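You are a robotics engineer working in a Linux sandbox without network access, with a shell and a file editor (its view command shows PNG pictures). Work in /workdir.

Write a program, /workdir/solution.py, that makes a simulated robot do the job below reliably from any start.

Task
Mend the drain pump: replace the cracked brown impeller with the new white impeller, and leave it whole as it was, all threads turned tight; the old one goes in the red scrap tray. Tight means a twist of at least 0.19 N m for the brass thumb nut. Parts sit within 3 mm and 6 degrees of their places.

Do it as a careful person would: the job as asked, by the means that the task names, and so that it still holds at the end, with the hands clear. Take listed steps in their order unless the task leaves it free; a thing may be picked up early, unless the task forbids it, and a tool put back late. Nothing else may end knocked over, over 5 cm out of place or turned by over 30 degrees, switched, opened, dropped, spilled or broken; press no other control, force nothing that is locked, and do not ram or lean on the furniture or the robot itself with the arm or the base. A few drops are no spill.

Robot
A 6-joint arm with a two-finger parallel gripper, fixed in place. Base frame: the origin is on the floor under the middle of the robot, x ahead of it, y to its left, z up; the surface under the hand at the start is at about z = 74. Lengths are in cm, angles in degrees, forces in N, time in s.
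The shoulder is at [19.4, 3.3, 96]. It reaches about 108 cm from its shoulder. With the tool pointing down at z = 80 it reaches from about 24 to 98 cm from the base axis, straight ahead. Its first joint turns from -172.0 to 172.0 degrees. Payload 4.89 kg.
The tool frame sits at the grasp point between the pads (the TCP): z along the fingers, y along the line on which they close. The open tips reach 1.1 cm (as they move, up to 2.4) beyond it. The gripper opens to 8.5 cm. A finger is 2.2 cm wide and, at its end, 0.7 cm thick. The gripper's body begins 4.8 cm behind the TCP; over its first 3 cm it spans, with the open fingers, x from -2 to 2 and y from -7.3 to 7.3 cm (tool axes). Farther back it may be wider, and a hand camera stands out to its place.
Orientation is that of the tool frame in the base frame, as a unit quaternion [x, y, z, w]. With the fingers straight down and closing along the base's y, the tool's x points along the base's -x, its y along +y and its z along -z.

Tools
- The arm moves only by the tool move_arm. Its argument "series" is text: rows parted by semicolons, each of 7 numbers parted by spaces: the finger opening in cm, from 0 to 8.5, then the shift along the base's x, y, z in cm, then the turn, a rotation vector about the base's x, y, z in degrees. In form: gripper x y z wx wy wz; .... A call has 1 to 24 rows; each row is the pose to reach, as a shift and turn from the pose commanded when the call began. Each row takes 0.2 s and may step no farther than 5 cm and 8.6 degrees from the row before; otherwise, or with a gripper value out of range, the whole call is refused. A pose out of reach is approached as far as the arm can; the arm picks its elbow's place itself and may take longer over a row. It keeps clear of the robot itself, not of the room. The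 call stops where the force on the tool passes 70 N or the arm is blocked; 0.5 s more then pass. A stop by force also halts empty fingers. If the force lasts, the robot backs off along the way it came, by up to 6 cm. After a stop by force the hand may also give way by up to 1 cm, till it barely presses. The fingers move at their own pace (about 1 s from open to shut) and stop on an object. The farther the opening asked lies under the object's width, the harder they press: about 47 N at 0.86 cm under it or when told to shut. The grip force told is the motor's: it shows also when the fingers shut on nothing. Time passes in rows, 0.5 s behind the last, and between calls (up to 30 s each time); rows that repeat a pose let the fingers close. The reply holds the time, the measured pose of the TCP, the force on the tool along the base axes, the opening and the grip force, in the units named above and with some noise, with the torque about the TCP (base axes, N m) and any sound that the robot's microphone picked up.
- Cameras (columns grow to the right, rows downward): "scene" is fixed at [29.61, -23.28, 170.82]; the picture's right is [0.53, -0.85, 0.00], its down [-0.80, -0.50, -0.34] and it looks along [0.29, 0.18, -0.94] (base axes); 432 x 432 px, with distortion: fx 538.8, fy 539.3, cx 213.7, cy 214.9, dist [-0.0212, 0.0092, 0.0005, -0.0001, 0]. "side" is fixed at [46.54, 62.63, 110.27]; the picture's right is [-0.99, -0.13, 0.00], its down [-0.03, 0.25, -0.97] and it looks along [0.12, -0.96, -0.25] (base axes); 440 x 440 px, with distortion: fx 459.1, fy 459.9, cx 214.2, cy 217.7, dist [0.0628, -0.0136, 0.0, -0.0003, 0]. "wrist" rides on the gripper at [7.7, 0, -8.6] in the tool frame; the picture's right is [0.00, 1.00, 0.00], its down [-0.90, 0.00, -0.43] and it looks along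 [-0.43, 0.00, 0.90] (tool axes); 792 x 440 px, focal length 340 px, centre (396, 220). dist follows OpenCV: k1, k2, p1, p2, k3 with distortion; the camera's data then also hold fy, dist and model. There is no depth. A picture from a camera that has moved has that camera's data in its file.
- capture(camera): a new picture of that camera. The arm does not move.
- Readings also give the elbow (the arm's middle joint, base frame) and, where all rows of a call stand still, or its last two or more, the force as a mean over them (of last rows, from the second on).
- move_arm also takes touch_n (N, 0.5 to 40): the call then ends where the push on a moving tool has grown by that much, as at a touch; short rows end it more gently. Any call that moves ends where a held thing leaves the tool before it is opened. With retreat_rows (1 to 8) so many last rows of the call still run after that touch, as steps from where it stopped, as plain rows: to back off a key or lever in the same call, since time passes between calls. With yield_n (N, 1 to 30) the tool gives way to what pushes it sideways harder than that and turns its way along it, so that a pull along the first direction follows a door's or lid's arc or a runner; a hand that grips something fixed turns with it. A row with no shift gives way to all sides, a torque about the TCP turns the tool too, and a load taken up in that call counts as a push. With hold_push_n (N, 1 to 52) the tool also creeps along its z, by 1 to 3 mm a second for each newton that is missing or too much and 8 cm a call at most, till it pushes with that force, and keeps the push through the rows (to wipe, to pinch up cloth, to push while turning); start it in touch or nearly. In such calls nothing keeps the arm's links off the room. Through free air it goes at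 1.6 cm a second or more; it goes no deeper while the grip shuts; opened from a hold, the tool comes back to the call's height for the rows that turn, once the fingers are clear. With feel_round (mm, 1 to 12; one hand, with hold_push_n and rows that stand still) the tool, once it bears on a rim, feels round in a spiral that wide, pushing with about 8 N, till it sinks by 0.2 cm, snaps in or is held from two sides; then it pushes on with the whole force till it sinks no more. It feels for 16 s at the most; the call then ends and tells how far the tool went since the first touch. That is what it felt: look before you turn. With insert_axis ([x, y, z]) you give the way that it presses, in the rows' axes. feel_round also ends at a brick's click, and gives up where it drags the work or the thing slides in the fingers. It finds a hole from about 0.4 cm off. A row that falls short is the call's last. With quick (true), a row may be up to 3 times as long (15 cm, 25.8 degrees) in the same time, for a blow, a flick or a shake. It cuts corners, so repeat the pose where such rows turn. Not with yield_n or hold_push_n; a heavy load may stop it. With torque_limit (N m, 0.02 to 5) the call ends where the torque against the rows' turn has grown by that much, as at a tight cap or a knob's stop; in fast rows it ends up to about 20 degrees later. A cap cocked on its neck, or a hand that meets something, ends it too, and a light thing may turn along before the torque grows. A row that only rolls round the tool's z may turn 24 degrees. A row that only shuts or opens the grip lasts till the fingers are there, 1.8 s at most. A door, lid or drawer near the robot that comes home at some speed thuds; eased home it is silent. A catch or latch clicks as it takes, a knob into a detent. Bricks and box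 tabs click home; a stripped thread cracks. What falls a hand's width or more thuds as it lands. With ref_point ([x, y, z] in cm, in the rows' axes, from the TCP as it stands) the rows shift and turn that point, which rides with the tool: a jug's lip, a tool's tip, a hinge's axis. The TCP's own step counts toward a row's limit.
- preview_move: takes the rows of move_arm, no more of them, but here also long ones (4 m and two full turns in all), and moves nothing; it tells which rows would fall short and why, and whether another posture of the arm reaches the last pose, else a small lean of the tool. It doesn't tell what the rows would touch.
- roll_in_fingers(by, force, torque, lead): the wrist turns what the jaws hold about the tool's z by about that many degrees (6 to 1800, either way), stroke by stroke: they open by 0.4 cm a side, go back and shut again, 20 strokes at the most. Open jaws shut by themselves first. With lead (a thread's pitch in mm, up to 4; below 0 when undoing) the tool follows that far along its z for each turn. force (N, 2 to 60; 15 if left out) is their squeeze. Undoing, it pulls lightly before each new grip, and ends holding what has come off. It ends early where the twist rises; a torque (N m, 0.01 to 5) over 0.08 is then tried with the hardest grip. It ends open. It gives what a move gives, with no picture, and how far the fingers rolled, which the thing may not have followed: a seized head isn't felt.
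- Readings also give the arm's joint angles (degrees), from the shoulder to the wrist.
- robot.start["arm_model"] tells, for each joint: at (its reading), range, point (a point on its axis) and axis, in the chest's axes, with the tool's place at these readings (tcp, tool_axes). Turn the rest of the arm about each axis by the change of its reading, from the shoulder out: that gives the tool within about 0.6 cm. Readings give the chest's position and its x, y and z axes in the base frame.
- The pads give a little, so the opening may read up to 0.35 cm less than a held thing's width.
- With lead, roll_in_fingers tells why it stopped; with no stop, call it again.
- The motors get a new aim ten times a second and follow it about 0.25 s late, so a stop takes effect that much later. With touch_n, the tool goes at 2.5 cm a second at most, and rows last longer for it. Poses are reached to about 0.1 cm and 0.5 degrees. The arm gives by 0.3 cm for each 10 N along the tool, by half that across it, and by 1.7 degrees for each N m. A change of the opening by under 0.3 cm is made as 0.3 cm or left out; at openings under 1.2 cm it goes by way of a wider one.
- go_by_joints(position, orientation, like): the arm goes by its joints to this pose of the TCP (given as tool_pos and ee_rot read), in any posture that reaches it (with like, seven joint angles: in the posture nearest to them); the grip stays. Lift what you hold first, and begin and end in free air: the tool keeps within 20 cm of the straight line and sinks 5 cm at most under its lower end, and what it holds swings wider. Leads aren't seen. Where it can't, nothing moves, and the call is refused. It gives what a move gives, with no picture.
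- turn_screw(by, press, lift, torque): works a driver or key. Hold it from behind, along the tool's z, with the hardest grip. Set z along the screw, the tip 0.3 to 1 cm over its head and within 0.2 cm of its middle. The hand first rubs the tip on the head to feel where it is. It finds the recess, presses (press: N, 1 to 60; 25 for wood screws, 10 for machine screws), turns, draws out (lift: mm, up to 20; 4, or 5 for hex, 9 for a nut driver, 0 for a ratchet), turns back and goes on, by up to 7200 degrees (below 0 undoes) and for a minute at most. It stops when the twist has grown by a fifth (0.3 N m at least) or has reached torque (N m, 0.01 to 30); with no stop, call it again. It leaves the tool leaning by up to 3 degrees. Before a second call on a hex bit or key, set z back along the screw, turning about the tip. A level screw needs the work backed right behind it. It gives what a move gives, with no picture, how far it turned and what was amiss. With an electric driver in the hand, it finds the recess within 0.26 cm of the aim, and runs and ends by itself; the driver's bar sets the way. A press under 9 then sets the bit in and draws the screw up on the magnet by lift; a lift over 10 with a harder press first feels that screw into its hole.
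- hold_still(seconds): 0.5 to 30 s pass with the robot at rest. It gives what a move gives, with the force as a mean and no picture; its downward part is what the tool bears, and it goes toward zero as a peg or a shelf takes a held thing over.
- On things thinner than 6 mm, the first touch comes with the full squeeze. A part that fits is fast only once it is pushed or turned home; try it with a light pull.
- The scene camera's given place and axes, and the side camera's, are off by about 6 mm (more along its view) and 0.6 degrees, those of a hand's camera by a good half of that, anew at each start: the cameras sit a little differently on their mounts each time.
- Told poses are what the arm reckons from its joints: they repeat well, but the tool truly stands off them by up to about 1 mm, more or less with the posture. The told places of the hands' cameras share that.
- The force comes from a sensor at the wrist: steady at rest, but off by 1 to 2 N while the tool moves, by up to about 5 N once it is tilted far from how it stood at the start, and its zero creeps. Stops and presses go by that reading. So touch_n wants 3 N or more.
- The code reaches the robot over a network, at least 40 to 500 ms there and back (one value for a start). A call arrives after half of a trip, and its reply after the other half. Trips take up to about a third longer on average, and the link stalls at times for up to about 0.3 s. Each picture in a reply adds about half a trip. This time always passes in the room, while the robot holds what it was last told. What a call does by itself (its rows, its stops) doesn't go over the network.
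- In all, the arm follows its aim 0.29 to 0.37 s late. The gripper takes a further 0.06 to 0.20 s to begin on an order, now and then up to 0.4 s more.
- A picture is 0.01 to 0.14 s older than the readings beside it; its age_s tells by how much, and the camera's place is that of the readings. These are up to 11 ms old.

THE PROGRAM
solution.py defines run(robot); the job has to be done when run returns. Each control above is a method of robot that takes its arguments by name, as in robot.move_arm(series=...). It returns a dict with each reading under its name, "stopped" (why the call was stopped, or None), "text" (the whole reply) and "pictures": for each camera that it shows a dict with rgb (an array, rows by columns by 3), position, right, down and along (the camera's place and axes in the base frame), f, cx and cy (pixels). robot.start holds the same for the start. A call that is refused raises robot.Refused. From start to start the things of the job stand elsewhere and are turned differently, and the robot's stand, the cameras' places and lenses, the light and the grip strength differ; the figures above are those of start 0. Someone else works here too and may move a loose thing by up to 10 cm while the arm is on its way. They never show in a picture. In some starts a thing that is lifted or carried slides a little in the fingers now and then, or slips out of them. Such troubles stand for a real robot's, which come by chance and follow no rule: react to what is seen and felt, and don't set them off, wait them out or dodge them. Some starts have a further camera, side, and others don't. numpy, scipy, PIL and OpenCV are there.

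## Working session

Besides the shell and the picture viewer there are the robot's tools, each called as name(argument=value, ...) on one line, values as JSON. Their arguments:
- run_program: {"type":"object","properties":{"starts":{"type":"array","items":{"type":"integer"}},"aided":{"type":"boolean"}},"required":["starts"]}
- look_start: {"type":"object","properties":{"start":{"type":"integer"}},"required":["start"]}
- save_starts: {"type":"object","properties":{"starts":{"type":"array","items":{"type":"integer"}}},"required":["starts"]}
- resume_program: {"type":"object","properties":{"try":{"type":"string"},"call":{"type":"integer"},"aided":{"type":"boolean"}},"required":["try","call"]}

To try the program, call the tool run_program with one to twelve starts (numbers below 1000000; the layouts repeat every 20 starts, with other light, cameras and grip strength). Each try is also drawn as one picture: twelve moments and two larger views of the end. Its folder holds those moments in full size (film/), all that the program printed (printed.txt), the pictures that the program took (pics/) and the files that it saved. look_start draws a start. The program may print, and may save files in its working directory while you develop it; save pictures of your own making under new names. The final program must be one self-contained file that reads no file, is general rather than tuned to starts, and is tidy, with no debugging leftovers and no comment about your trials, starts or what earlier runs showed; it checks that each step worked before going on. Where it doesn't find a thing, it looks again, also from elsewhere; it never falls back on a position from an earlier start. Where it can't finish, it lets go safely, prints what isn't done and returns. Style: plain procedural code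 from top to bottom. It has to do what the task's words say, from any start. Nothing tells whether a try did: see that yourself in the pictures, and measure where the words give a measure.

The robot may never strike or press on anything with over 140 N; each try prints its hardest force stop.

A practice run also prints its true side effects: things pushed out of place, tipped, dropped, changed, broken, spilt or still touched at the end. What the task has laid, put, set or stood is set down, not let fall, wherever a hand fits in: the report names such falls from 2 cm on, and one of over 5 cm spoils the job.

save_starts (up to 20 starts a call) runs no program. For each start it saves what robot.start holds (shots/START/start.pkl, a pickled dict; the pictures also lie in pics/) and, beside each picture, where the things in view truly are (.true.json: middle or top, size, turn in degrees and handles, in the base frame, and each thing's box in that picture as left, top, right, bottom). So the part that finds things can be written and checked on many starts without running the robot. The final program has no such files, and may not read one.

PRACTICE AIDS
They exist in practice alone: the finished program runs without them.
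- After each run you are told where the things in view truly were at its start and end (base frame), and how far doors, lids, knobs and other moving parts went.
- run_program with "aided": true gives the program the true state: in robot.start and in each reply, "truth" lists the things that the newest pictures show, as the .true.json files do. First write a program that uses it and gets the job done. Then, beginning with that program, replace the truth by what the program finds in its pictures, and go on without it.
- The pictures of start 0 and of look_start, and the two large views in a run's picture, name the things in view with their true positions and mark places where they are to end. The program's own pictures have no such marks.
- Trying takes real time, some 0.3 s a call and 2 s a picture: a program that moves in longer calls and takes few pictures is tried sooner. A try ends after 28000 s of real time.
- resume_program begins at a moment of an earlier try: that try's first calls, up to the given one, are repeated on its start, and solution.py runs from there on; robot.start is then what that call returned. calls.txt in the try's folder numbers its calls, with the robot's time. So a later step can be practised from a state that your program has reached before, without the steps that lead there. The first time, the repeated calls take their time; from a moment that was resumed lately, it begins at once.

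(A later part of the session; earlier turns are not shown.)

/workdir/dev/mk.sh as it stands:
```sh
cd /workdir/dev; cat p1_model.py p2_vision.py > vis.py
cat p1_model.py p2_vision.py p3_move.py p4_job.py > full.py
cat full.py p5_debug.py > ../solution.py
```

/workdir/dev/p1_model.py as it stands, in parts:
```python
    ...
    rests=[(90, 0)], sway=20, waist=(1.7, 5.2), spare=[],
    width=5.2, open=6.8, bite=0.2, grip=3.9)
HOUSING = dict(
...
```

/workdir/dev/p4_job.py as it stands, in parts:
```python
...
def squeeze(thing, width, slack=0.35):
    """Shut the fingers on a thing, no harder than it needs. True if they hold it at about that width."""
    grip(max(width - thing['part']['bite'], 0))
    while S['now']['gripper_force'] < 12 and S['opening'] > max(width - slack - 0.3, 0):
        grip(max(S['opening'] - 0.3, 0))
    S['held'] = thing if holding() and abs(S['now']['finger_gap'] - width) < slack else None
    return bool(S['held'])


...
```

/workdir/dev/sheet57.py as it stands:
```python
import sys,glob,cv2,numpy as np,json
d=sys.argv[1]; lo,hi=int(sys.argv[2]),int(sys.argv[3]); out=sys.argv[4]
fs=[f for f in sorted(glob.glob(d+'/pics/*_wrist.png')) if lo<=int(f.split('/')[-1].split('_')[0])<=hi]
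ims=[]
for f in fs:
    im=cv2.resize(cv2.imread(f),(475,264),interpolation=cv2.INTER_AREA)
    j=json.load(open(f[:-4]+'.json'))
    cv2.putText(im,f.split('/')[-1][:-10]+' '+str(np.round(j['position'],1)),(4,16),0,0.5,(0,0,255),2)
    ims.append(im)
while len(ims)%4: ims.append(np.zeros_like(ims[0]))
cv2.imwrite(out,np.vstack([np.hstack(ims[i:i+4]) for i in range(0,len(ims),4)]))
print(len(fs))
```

View /tmp/s54.png

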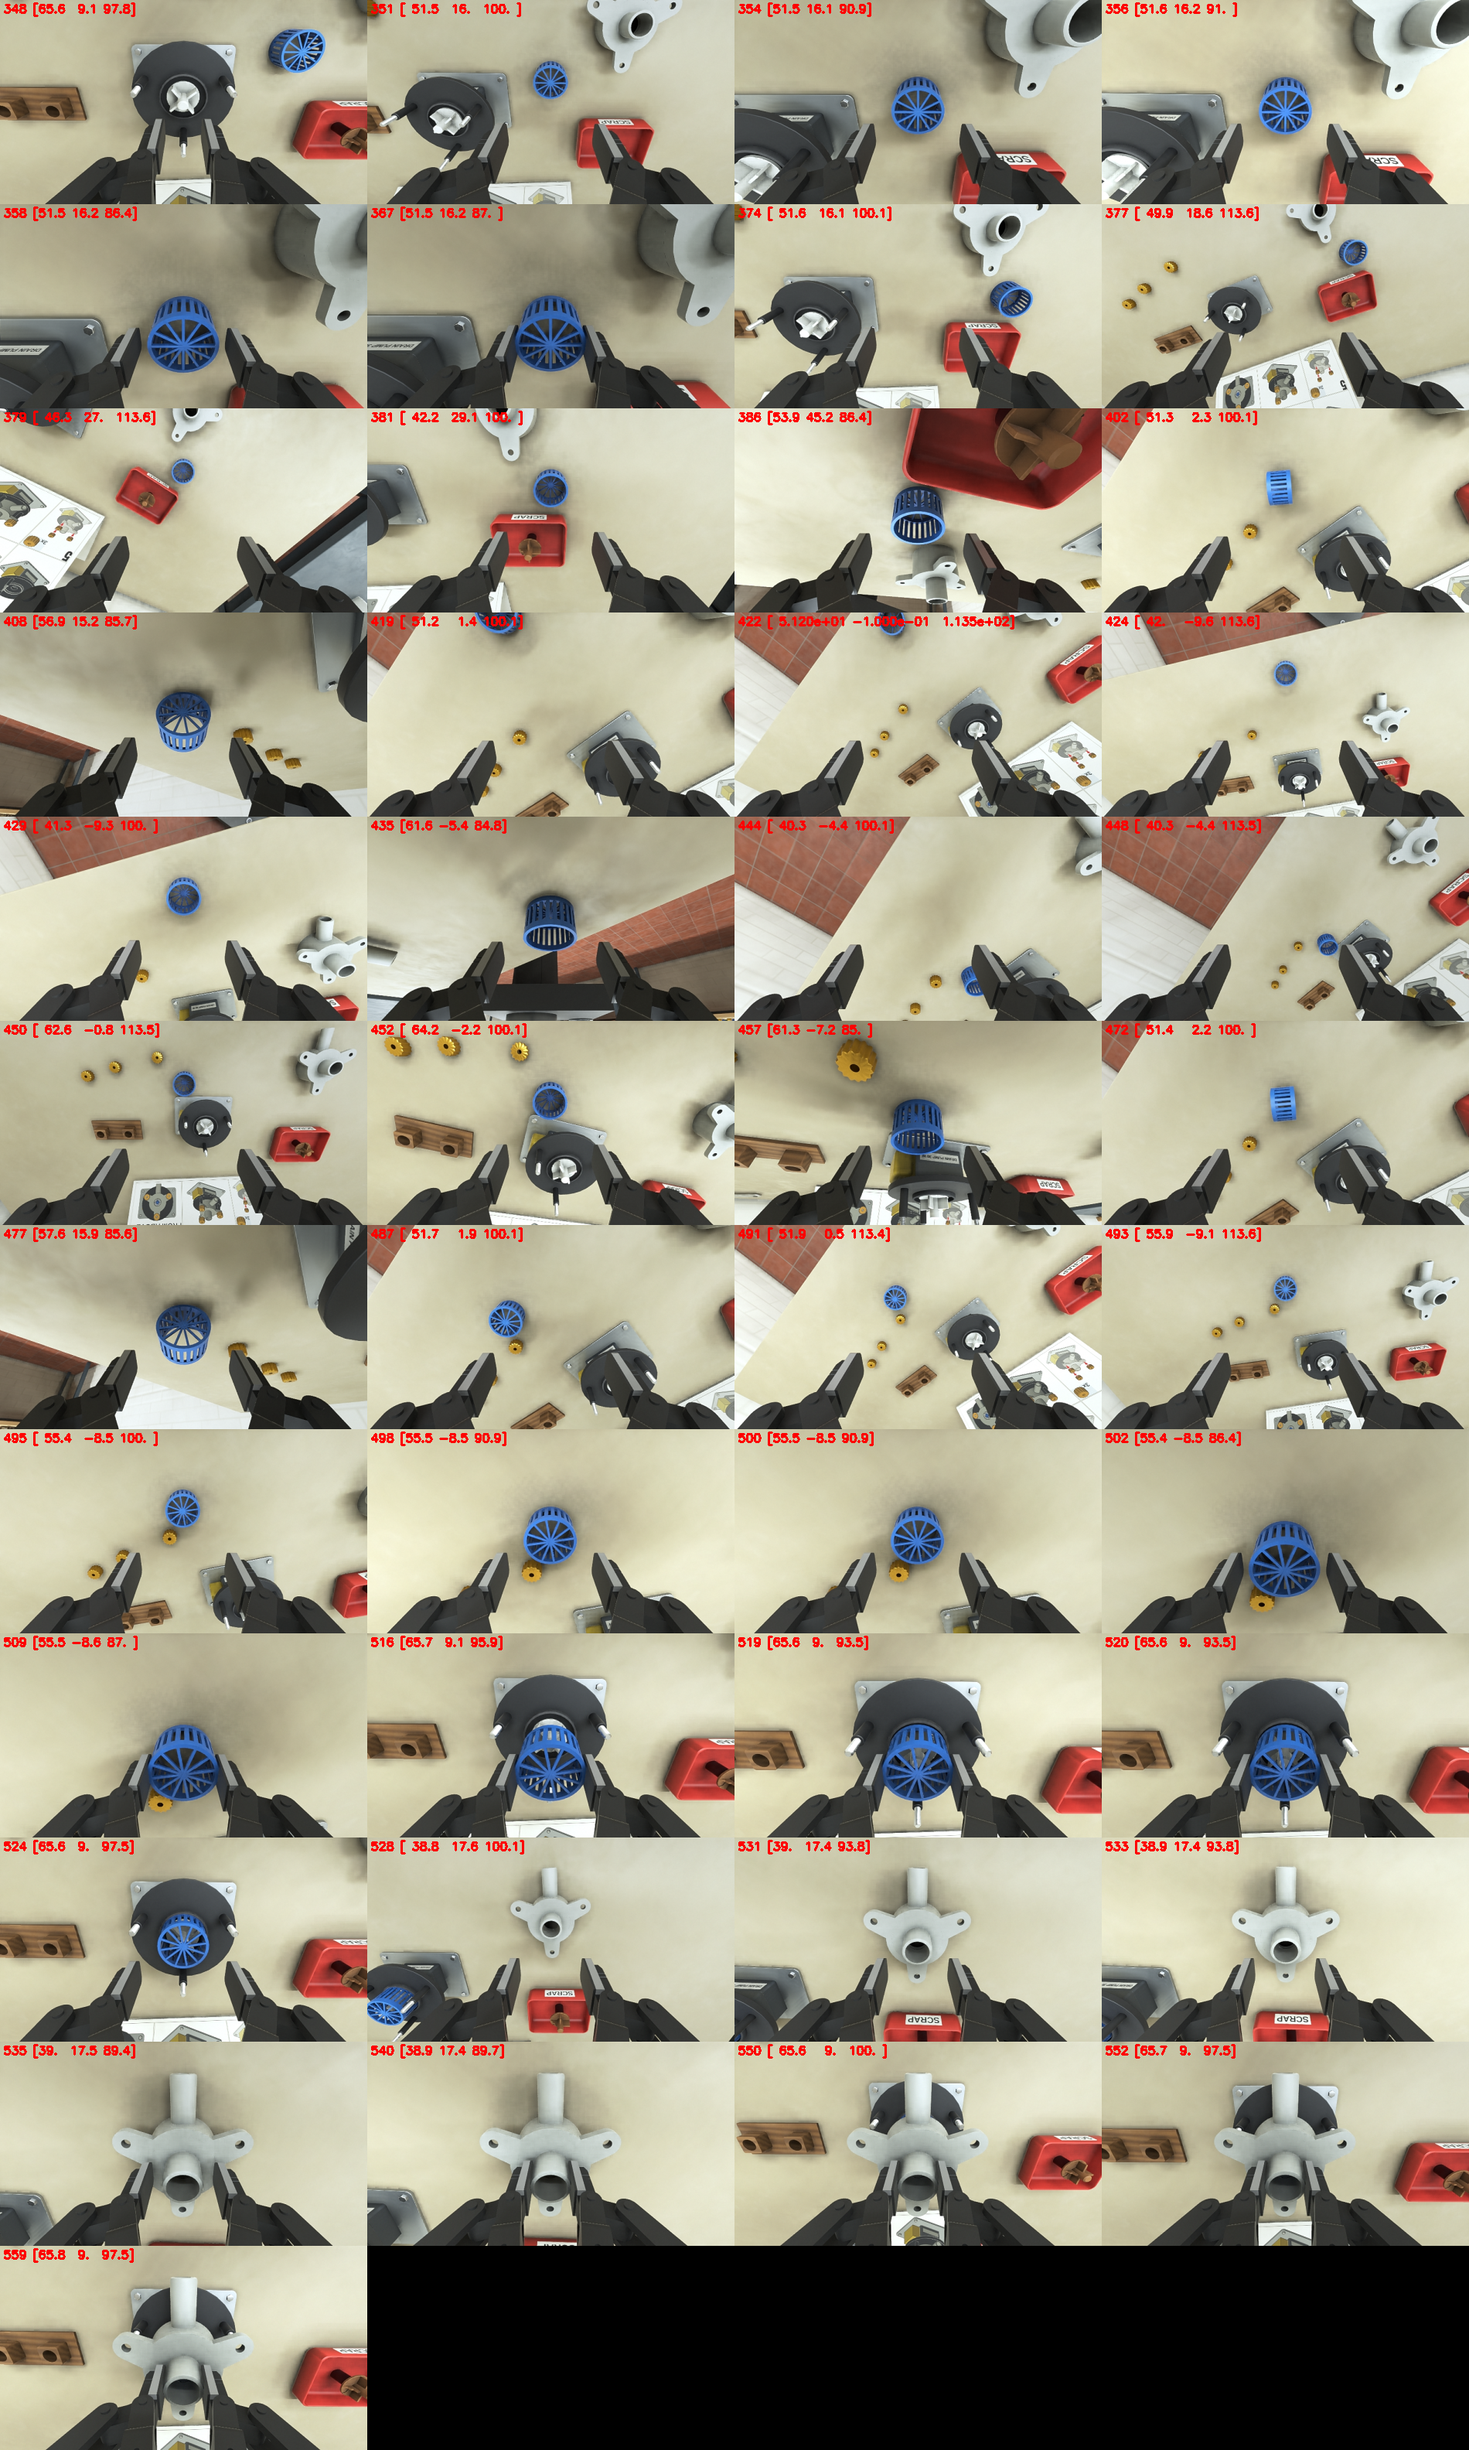

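```bash
cd /workdir; ls runs/013_start21 | grep -v pkl | head; for r in 013_start21 013_start23; do echo == $r; grep -a -n "strainer" runs/$r/log.txt | sed 's/  */ /g' | cut -c1-230 | head -24; done; echo; for d in runs/021_start*; do grep -a "<take.*\|<carry" $d/log.txt | grep -a "g[45]\.[0-9]*/" | sed 's/.* g\([0-9.]*\/[0-9.]*\).*/\1/' | tr '\n' ' '; echo $d; done; sed -n 60,110p runs/006_start*0/solution.py 2>/dev/null | cut -c1-220 | head -60
```

```text
calls.txt
film
film.png
fixed.npy
log.txt
pics
printed.txt
solution.py
== 013_start21
64: 447.6 >park a=(strainer) | [63.94, 21.68, 83.9] F[0.3, 0.2, 0.4] g5.24/19.7 j-37
89: 571.2 >install a=(strainer,P([63.94 21.62 80.01] t0 y-45.0),81.01) | [63.99, 21.53, 89.34] F[0.2, -0.3, 0.0] g2.94/0.1 j-37
96: 597.2 >search a=(strainer) | [53.37, 32.22, 91.5] F[0.3, 0.2, 0.4] g6.88/0.0 j51
100: 609.9 >stand_up a=(strainer) | [48.0, 22.19, 91.53] F[0.4, 0.2, 0.9] g6.85/0.0 j11
105: 643.5 >stand_up a=(strainer) | [53.34, 32.28, 91.5] F[0.0, 0.2, 0.5] g6.88/0.0 j51
110: 664.7 >stand_up a=(strainer) | [53.63, 33.39, 91.47] F[0.5, -0.1, 0.6] g8.53/0.0 j-14
115: 696.0 >stand_up a=(strainer) | [53.36, 32.2, 91.5] F[-0.2, -0.2, 0.4] g6.79/0.1 j51
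120: 725.0 >stand_up a=(strainer) | [52.24, 32.04, 91.47] F[0.7, 0.1, 0.6] g8.53/0.1 j-14
123: 745.8 >stand_up a=(strainer) | [57.12, 35.12, 91.48] F[0.0, 0.3, 0.5] g8.53/0.0 j-12
126: 766.7 >stand_up a=(strainer) | [57.07, 35.12, 91.46] F[0.0, 0.1, 0.5] g8.53/0.1 j-13
131: 800.6 >stand_up a=(strainer) | [53.36, 32.28, 91.49] F[0.4, -0.1, 0.2] g6.79/0.0 j51
136: 822.1 >stand_up a=(strainer) | [53.42, 33.62, 91.51] F[0.0, -0.4, 0.4] g8.53/0.0 j-13
== 013_start23
63: 416.4 >park a=(strainer) | [29.99, 55.52, 83.99] F[-0.1, 0.1, 1.2] g5.24/18.2 j-36
88: 499.6 >install a=(strainer,P([30. 55.5 80.02] t0 y0.0),81.02) | [30.06, 55.53, 89.3] F[-0.4, 0.3, -0.3] g2.96/0.0 j-36
101: 568.5 >search a=(strainer) | [15.11, 55.45, 91.51] F[0.0, 0.2, 0.2] g6.88/0.0 j52

5.24/16.9 5.24/17.4 5.24/17.6 5.24/17.1 runs/021_start40
5.25/18.7 5.25/19.2 5.25/19.2 5.25/18.9 runs/021_start41
5.25/16.6 5.25/17.0 5.25/17.2 5.25/16.3 runs/021_start43
5.26/17.4 5.26/17.4 5.26/17.7 5.26/17.5 runs/021_start44
5.24/17.1 5.24/17.9 5.24/17.4 5.24/17.2 runs/021_start45
5.26/19.4 5.26/20.5 5.26/20.3 5.26/19.2 5.26/19.0 5.26/20.5 5.18/19.5 runs/021_start46
5.24/21.0 5.24/20.7 5.24/20.8 5.24/20.4 runs/021_start47
5.26/21.6 5.26/20.8 5.26/17.0 5.26/21.4 runs/021_start48
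5.24/17.1 5.24/17.6 5.24/16.9 5.24/17.5 runs/021_start49
5.24/16.5 5.24/16.3 5.24/16.3 5.24/15.9 4.53/0.1 4.53/0.0 runs/021_start50
5.26/17.2 5.26/17.1 5.26/18.0 5.26/17.9 runs/021_start51
5.25/17.3 5.25/17.7 5.25/17.4 5.25/16.9 runs/021_start52
    h=tr('grey')[0]; psi=h['yaw']; th=psi+90
    Rz=Rot.from_euler('z',psi,degrees=True).as_matrix()[:2,:2]
    c=np.array(h['centre'][:2])+Rz@[0,.6]
    P=lambda x,y: c+Rz@[x,y]
    nuts=[P(0,5.1),P(-4.62,-2.155),P(4.62,-2.155)]
    nt=np.array([t['centre'][:2] for t in tr('nut')])
    if len(nt)==3: c=c+0.75*(nt.mean(0)-np.mean(nuts,0)); nuts=[P(0,5.1),P(-4.62,-2.155),P(4.62,-2.155)]
    park=[P(-26,-5),P(-26,-11),P(-26,-17)]; hp=P(-16,-13); sp=P(-15,0)
    move([*S['p'][:2],108])
    move([*P(0,0),108],ori(th),g=8.5); snap('c0')
    for i,(dy,z,a) in enumerate([(0,95,0),(0,95,90),(0,95,-90)]):
        move([*c,z],ori(th+a)); snap('c%d'%(i+1))
    move(R=ori(th))
    for k in range(3):
        move([*nuts[k],90],g=3.5); 
        spin(S['r']['joint angles'][-1]-165)
        move([*nuts[k],86.65],step=1.5); f0=S['r']['force'][2]
        for i in range(12):
            if i==0:
                spin(24,g=1.6,per=4); sh('break'); spin(306,0.085+0.15)
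            else: spin(330,0.092+0.15,g=1.6)
            sh('undo%d'%i)
            if S['r']['force'][2]>f0-2.5 and i>3:
                move(S['p']+[0,0,.2]); sh('pull')
                if S['r']['force'][2]>f0-3: break
                move(S['p']-[0,0,.2])
            spin(-330,-0.15,g=3.4)
        move([*nuts[k],90]); spin(S['r']['joint angles'][-1]); snap('h%d'%k); tr('nut'); move([*park[k],90],ori(th)); move([*park[k],77.6]); move([*park[k],76],touch_n=4); sh('set')
        move(g=4.5); move([*park[k],90]); snap('p%d'%k); tr('nut')
    move([*c,93],ori(th),g=5); snap('s1')
    move([*c,86.8],step=1.5); move(g=1.5); sh('housing grip'); snap('s2')
    move([*c,94],step=1); sh('housing up'); snap('s3')
    move([*hp,94]);  move([*hp,81.6]); move([*hp,80],touch_n=4); sh('set'); move(g=5); move([*hp,93]); snap('s4'); tr('hous')
    move([*c,93],g=6.8); snap('s5'); move([*c,83.9],step=1.5); snap('s6'); move(g=5.0); sh('strainer grip'); snap('s7')
    move([*c,92],step=1); sh('up'); snap('s8'); move([*sp,92]); move([*sp,78.7]); move([*sp,77],touch_n=4); sh('set'); move(g=6.8); move([*sp,90]); snap('s9'); tr('strai')
    move([*c,90],g=3); snap('i1'); move([*P(0,6),90]); snap('i2'); snap('i2s','side'); move([*c,88]); move([*c,84.2],step=1); snap('i3'); move(g=0); sh('old grip'); snap('i4')
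    move([*c,85.2],step=.3); sh('pull'); move([*c,94],step=1); sh('up'); snap('i5'); snap('i5s','side'); tr('crack')
    t=P(-27,8); move([*t,94]); move([*t,82.6]); move([*t,80.5],touch_n=4); sh('set'); move(g=3); move([*t,94]); snap('i6'); tr('crack')
    move([*P(0,3),92]); snap('b1'); move([*P(0,7),90]); snap('b2')
    w=np.array(tr('white')[0]['centre'][:2])
    move([*w,92]); snap('w1'); w=np.array(tr('white')[0]['centre'][:2])
    move([*w,86]); snap('w2'); w=np.array(tr('white')[0]['centre'][:2])
    move([*w,81.4],step=1.5); snap('w3'); move(g=0); sh('new grip'); snap('w4')
    move([*w,94],step=2); snap('w5'); tr('white'); move([*c,94]); move([*c,88.2]); snap('w6'); tr('white')
    move([*c,83.6],touch_n=5); sh('insert'); snap('w7'); tr('white')
    move(g=3); move([*c,92]); snap('w8'); tr('white')
    move([*sp,92],g=6.8); snap('t0'); sp=np.array(tr('strai')[0]['centre'][:2]); move([*sp,77.9],step=2); move(g=5.0); move([*sp,92]); move([*c,92]); move([*c,87.5]); snap('t1'); move([*c,83.3],touch_n=5); sh('strainer i
    move([*hp,93],g=5); snap('u0'); tr('hous'); move([*hp,80.8],step=2); move(g=1.5); move([*hp,94]); move([*c,94]); move([*c,90.8]); snap('u1'); move([*c,86.2],touch_n=6); sh('housing in'); move(g=5); move([*c,93]); sna
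    for k in range(3):
        move([*S['p'][:2],90]); move([*park[k],90],ori(th),g=4.5); snap('n%d'%k)
        q=min([np.array(t['centre'][:2]) for t in tr('nut')],key=lambda q:np.linalg.norm(q-park[k]))
```

```bash
cd /workdir; cp solution.py dev/final_024.py; python - <<'E'
import glob
d='runs/024_start57'
caps=[l.split()[0] for l in open(d+'/calls.txt') if 'capture' in l]
pics=[f.split('/')[-1][:3] for f in sorted(glob.glob(d+'/pics/*_wrist.png'))][1:]
print(len(caps),len(pics))
print([(p,c) for p,c in zip(pics,caps) if 230<=int(p)<=372])
E
cat > solution.py <<'E'
def run(robot):
    def show(tag, r):
        print(tag, r['finger_gap'], r['gripper_force'], r['tool_pos'], r['force'], r.get('heard'), r['stopped'])
    show('start', robot.start)
    robot.capture(camera='wrist')
    for g in (5.3, 5.0, 4.7, 4.4, 4.0, 3.0):
        show(g, robot.move_arm(series=f'{g} 0 0 0 0 0 0'))
        show(g, robot.hold_still(seconds=2))
    robot.capture(camera='wrist')
    show('open', robot.move_arm(series='6.8 0 0 0 0 0 0'))
    robot.capture(camera='wrist')
    show('again', robot.move_arm(series='5.0 0 0 0 0 0 0'))
    show('open', robot.move_arm(series='6.8 0 0 0 0 0 0'))
    show('up', robot.move_arm(series='6.8 0 0 4 0 0 0; 6.8 0 0 8 0 0 0'))
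    robot.capture(camera='wrist')
E
```

```text
103 103
[('230', '190'), ('233', '193'), ('235', '195'), ('237', '197'), ('246', '205'), ('249', '208'), ('251', '210'), ('253', '212'), ('256', '215'), ('259', '217'), ('261', '219'), ('278', '235'), ('280', '237'), ('283', '240'), ('285', '242'), ('287', '244'), ('299', '255'), ('302', '258'), ('308', '264'), ('312', '267'), ('314', '269'), ('316', '271'), ('321', '276'), ('325', '280'), ('333', '288'), ('341', '295'), ('349', '303'), ('352', '306'), ('355', '309'), ('357', '311'), ('360', '313'), ('363', '316'), ('369', '322'), ('372', '325')]
```

resume_program(try="024_start57", call=197)

```text
start 57: the program ran to its end; ended at 467 s after 20 calls; force stops 0; side effects: none; picture: runs/025_start57/film.png
truly, at the start (base frame, cm): new white impeller middle [71.8, -0.6, 77.0], turned 169.0 degrees; blue lint strainer middle [71.1, 21.6, 81.7], turned -45.0 degrees; grey pump housing middle [70.7, 21.1, 83.4], turned -45.0 degrees; brass thumb nut middle [74.7, 25.2, 84.8], turned -45.0 degrees; brass thumb nut middle [66.3, 23.3, 84.8], turned -45.0 degrees; brass thumb nut middle [72.8, 16.8, 84.8], turned -45.0 degrees; scrap top [57.6, 46.3, 74.4], turned -45.0 degrees
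truly, at the end (base frame, cm): new white impeller middle [71.8, -0.6, 77.0], turned 169.0 degrees; blue lint strainer middle [71.1, 21.6, 81.7], turned -45.0 degrees; grey pump housing middle [43.8, 29.7, 77.4], turned -44.0 degrees; brass thumb nut middle [83.0, -6.0, 74.8], turned -23.0 degrees; brass thumb nut middle [80.2, 1.1, 74.8], turned -23.0 degrees; brass thumb nut middle [74.7, 6.8, 74.8], turned -22.0 degrees; cracked brown impeller middle [71.1, 21.6, 79.8], turned -45.0 degrees; scrap top [57.6, 46.3, 74.4], turned -45.0 degrees; wooden impeller stand middle [90.7, 7.6, 75.4], turned -45.0 degrees; red scrap tray middle [57.6, 46.3, 75.7], turned -45.0 degrees; leaflet middle [99.1, 42.1, 87.3], turned -43.0 degrees
start 6.81 0.0 [71.11, 21.63, 84.01] [0.0, 0.5, 0.0] None None
5.3 5.31 0.0 [71.11, 21.63, 84.02] [0.0, 0.5, 0.0] None None
5.3 5.31 0.1 [71.11, 21.62, 84.02] [-0.1, 0.6, 0.3] None None
5.0 5.24 18.0 [71.11, 21.63, 84.03] [-0.2, 0.7, 0.2] None None
5.0 5.24 17.9 [71.11, 21.63, 84.03] [0.2, 0.6, 0.3] None None
4.7 5.24 22.1 [71.11, 21.63, 84.03] [0.1, 0.3, 0.2] None None
4.7 5.24 21.7 [71.11, 21.63, 84.03] [0.0, 0.3, 0.1] None None
4.4 5.24 36.3 [71.11, 21.63, 84.04] [0.0, 0.6, 0.3] None None
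4.4 5.24 36.1 [71.11, 21.63, 84.04] [0.2, 0.6, 0.2] None None
4.0 5.24 35.9 [71.11, 21.63, 84.04] [0.0, 0.7, 0.3] None None
4.0 5.24 36.0 [71.11, 21.63, 84.04] [0.1, 0.6, 0.0] None None
3.0 5.24 36.2 [71.11, 21.63, 84.04] [0.1, 0.5, 0.2] None None
3.0 5.24 36.6 [71.11, 21.63, 84.04] [-0.2, 0.6, 0.1] None None
open 6.83 0.0 [71.11, 21.63, 84.04] [-0.1, 0.8, 0.0] None None
again 5.24 16.8 [71.11, 21.63, 84.04] [-0.1, 0.5, 0.1] None None
open 6.81 0.0 [71.11, 21.63, 84.05] [-0.1, 0.3, -0.1] None None
up 6.81 0.1 [71.11, 21.62, 91.97] [0.0, 0.8, -0.3] None None
```

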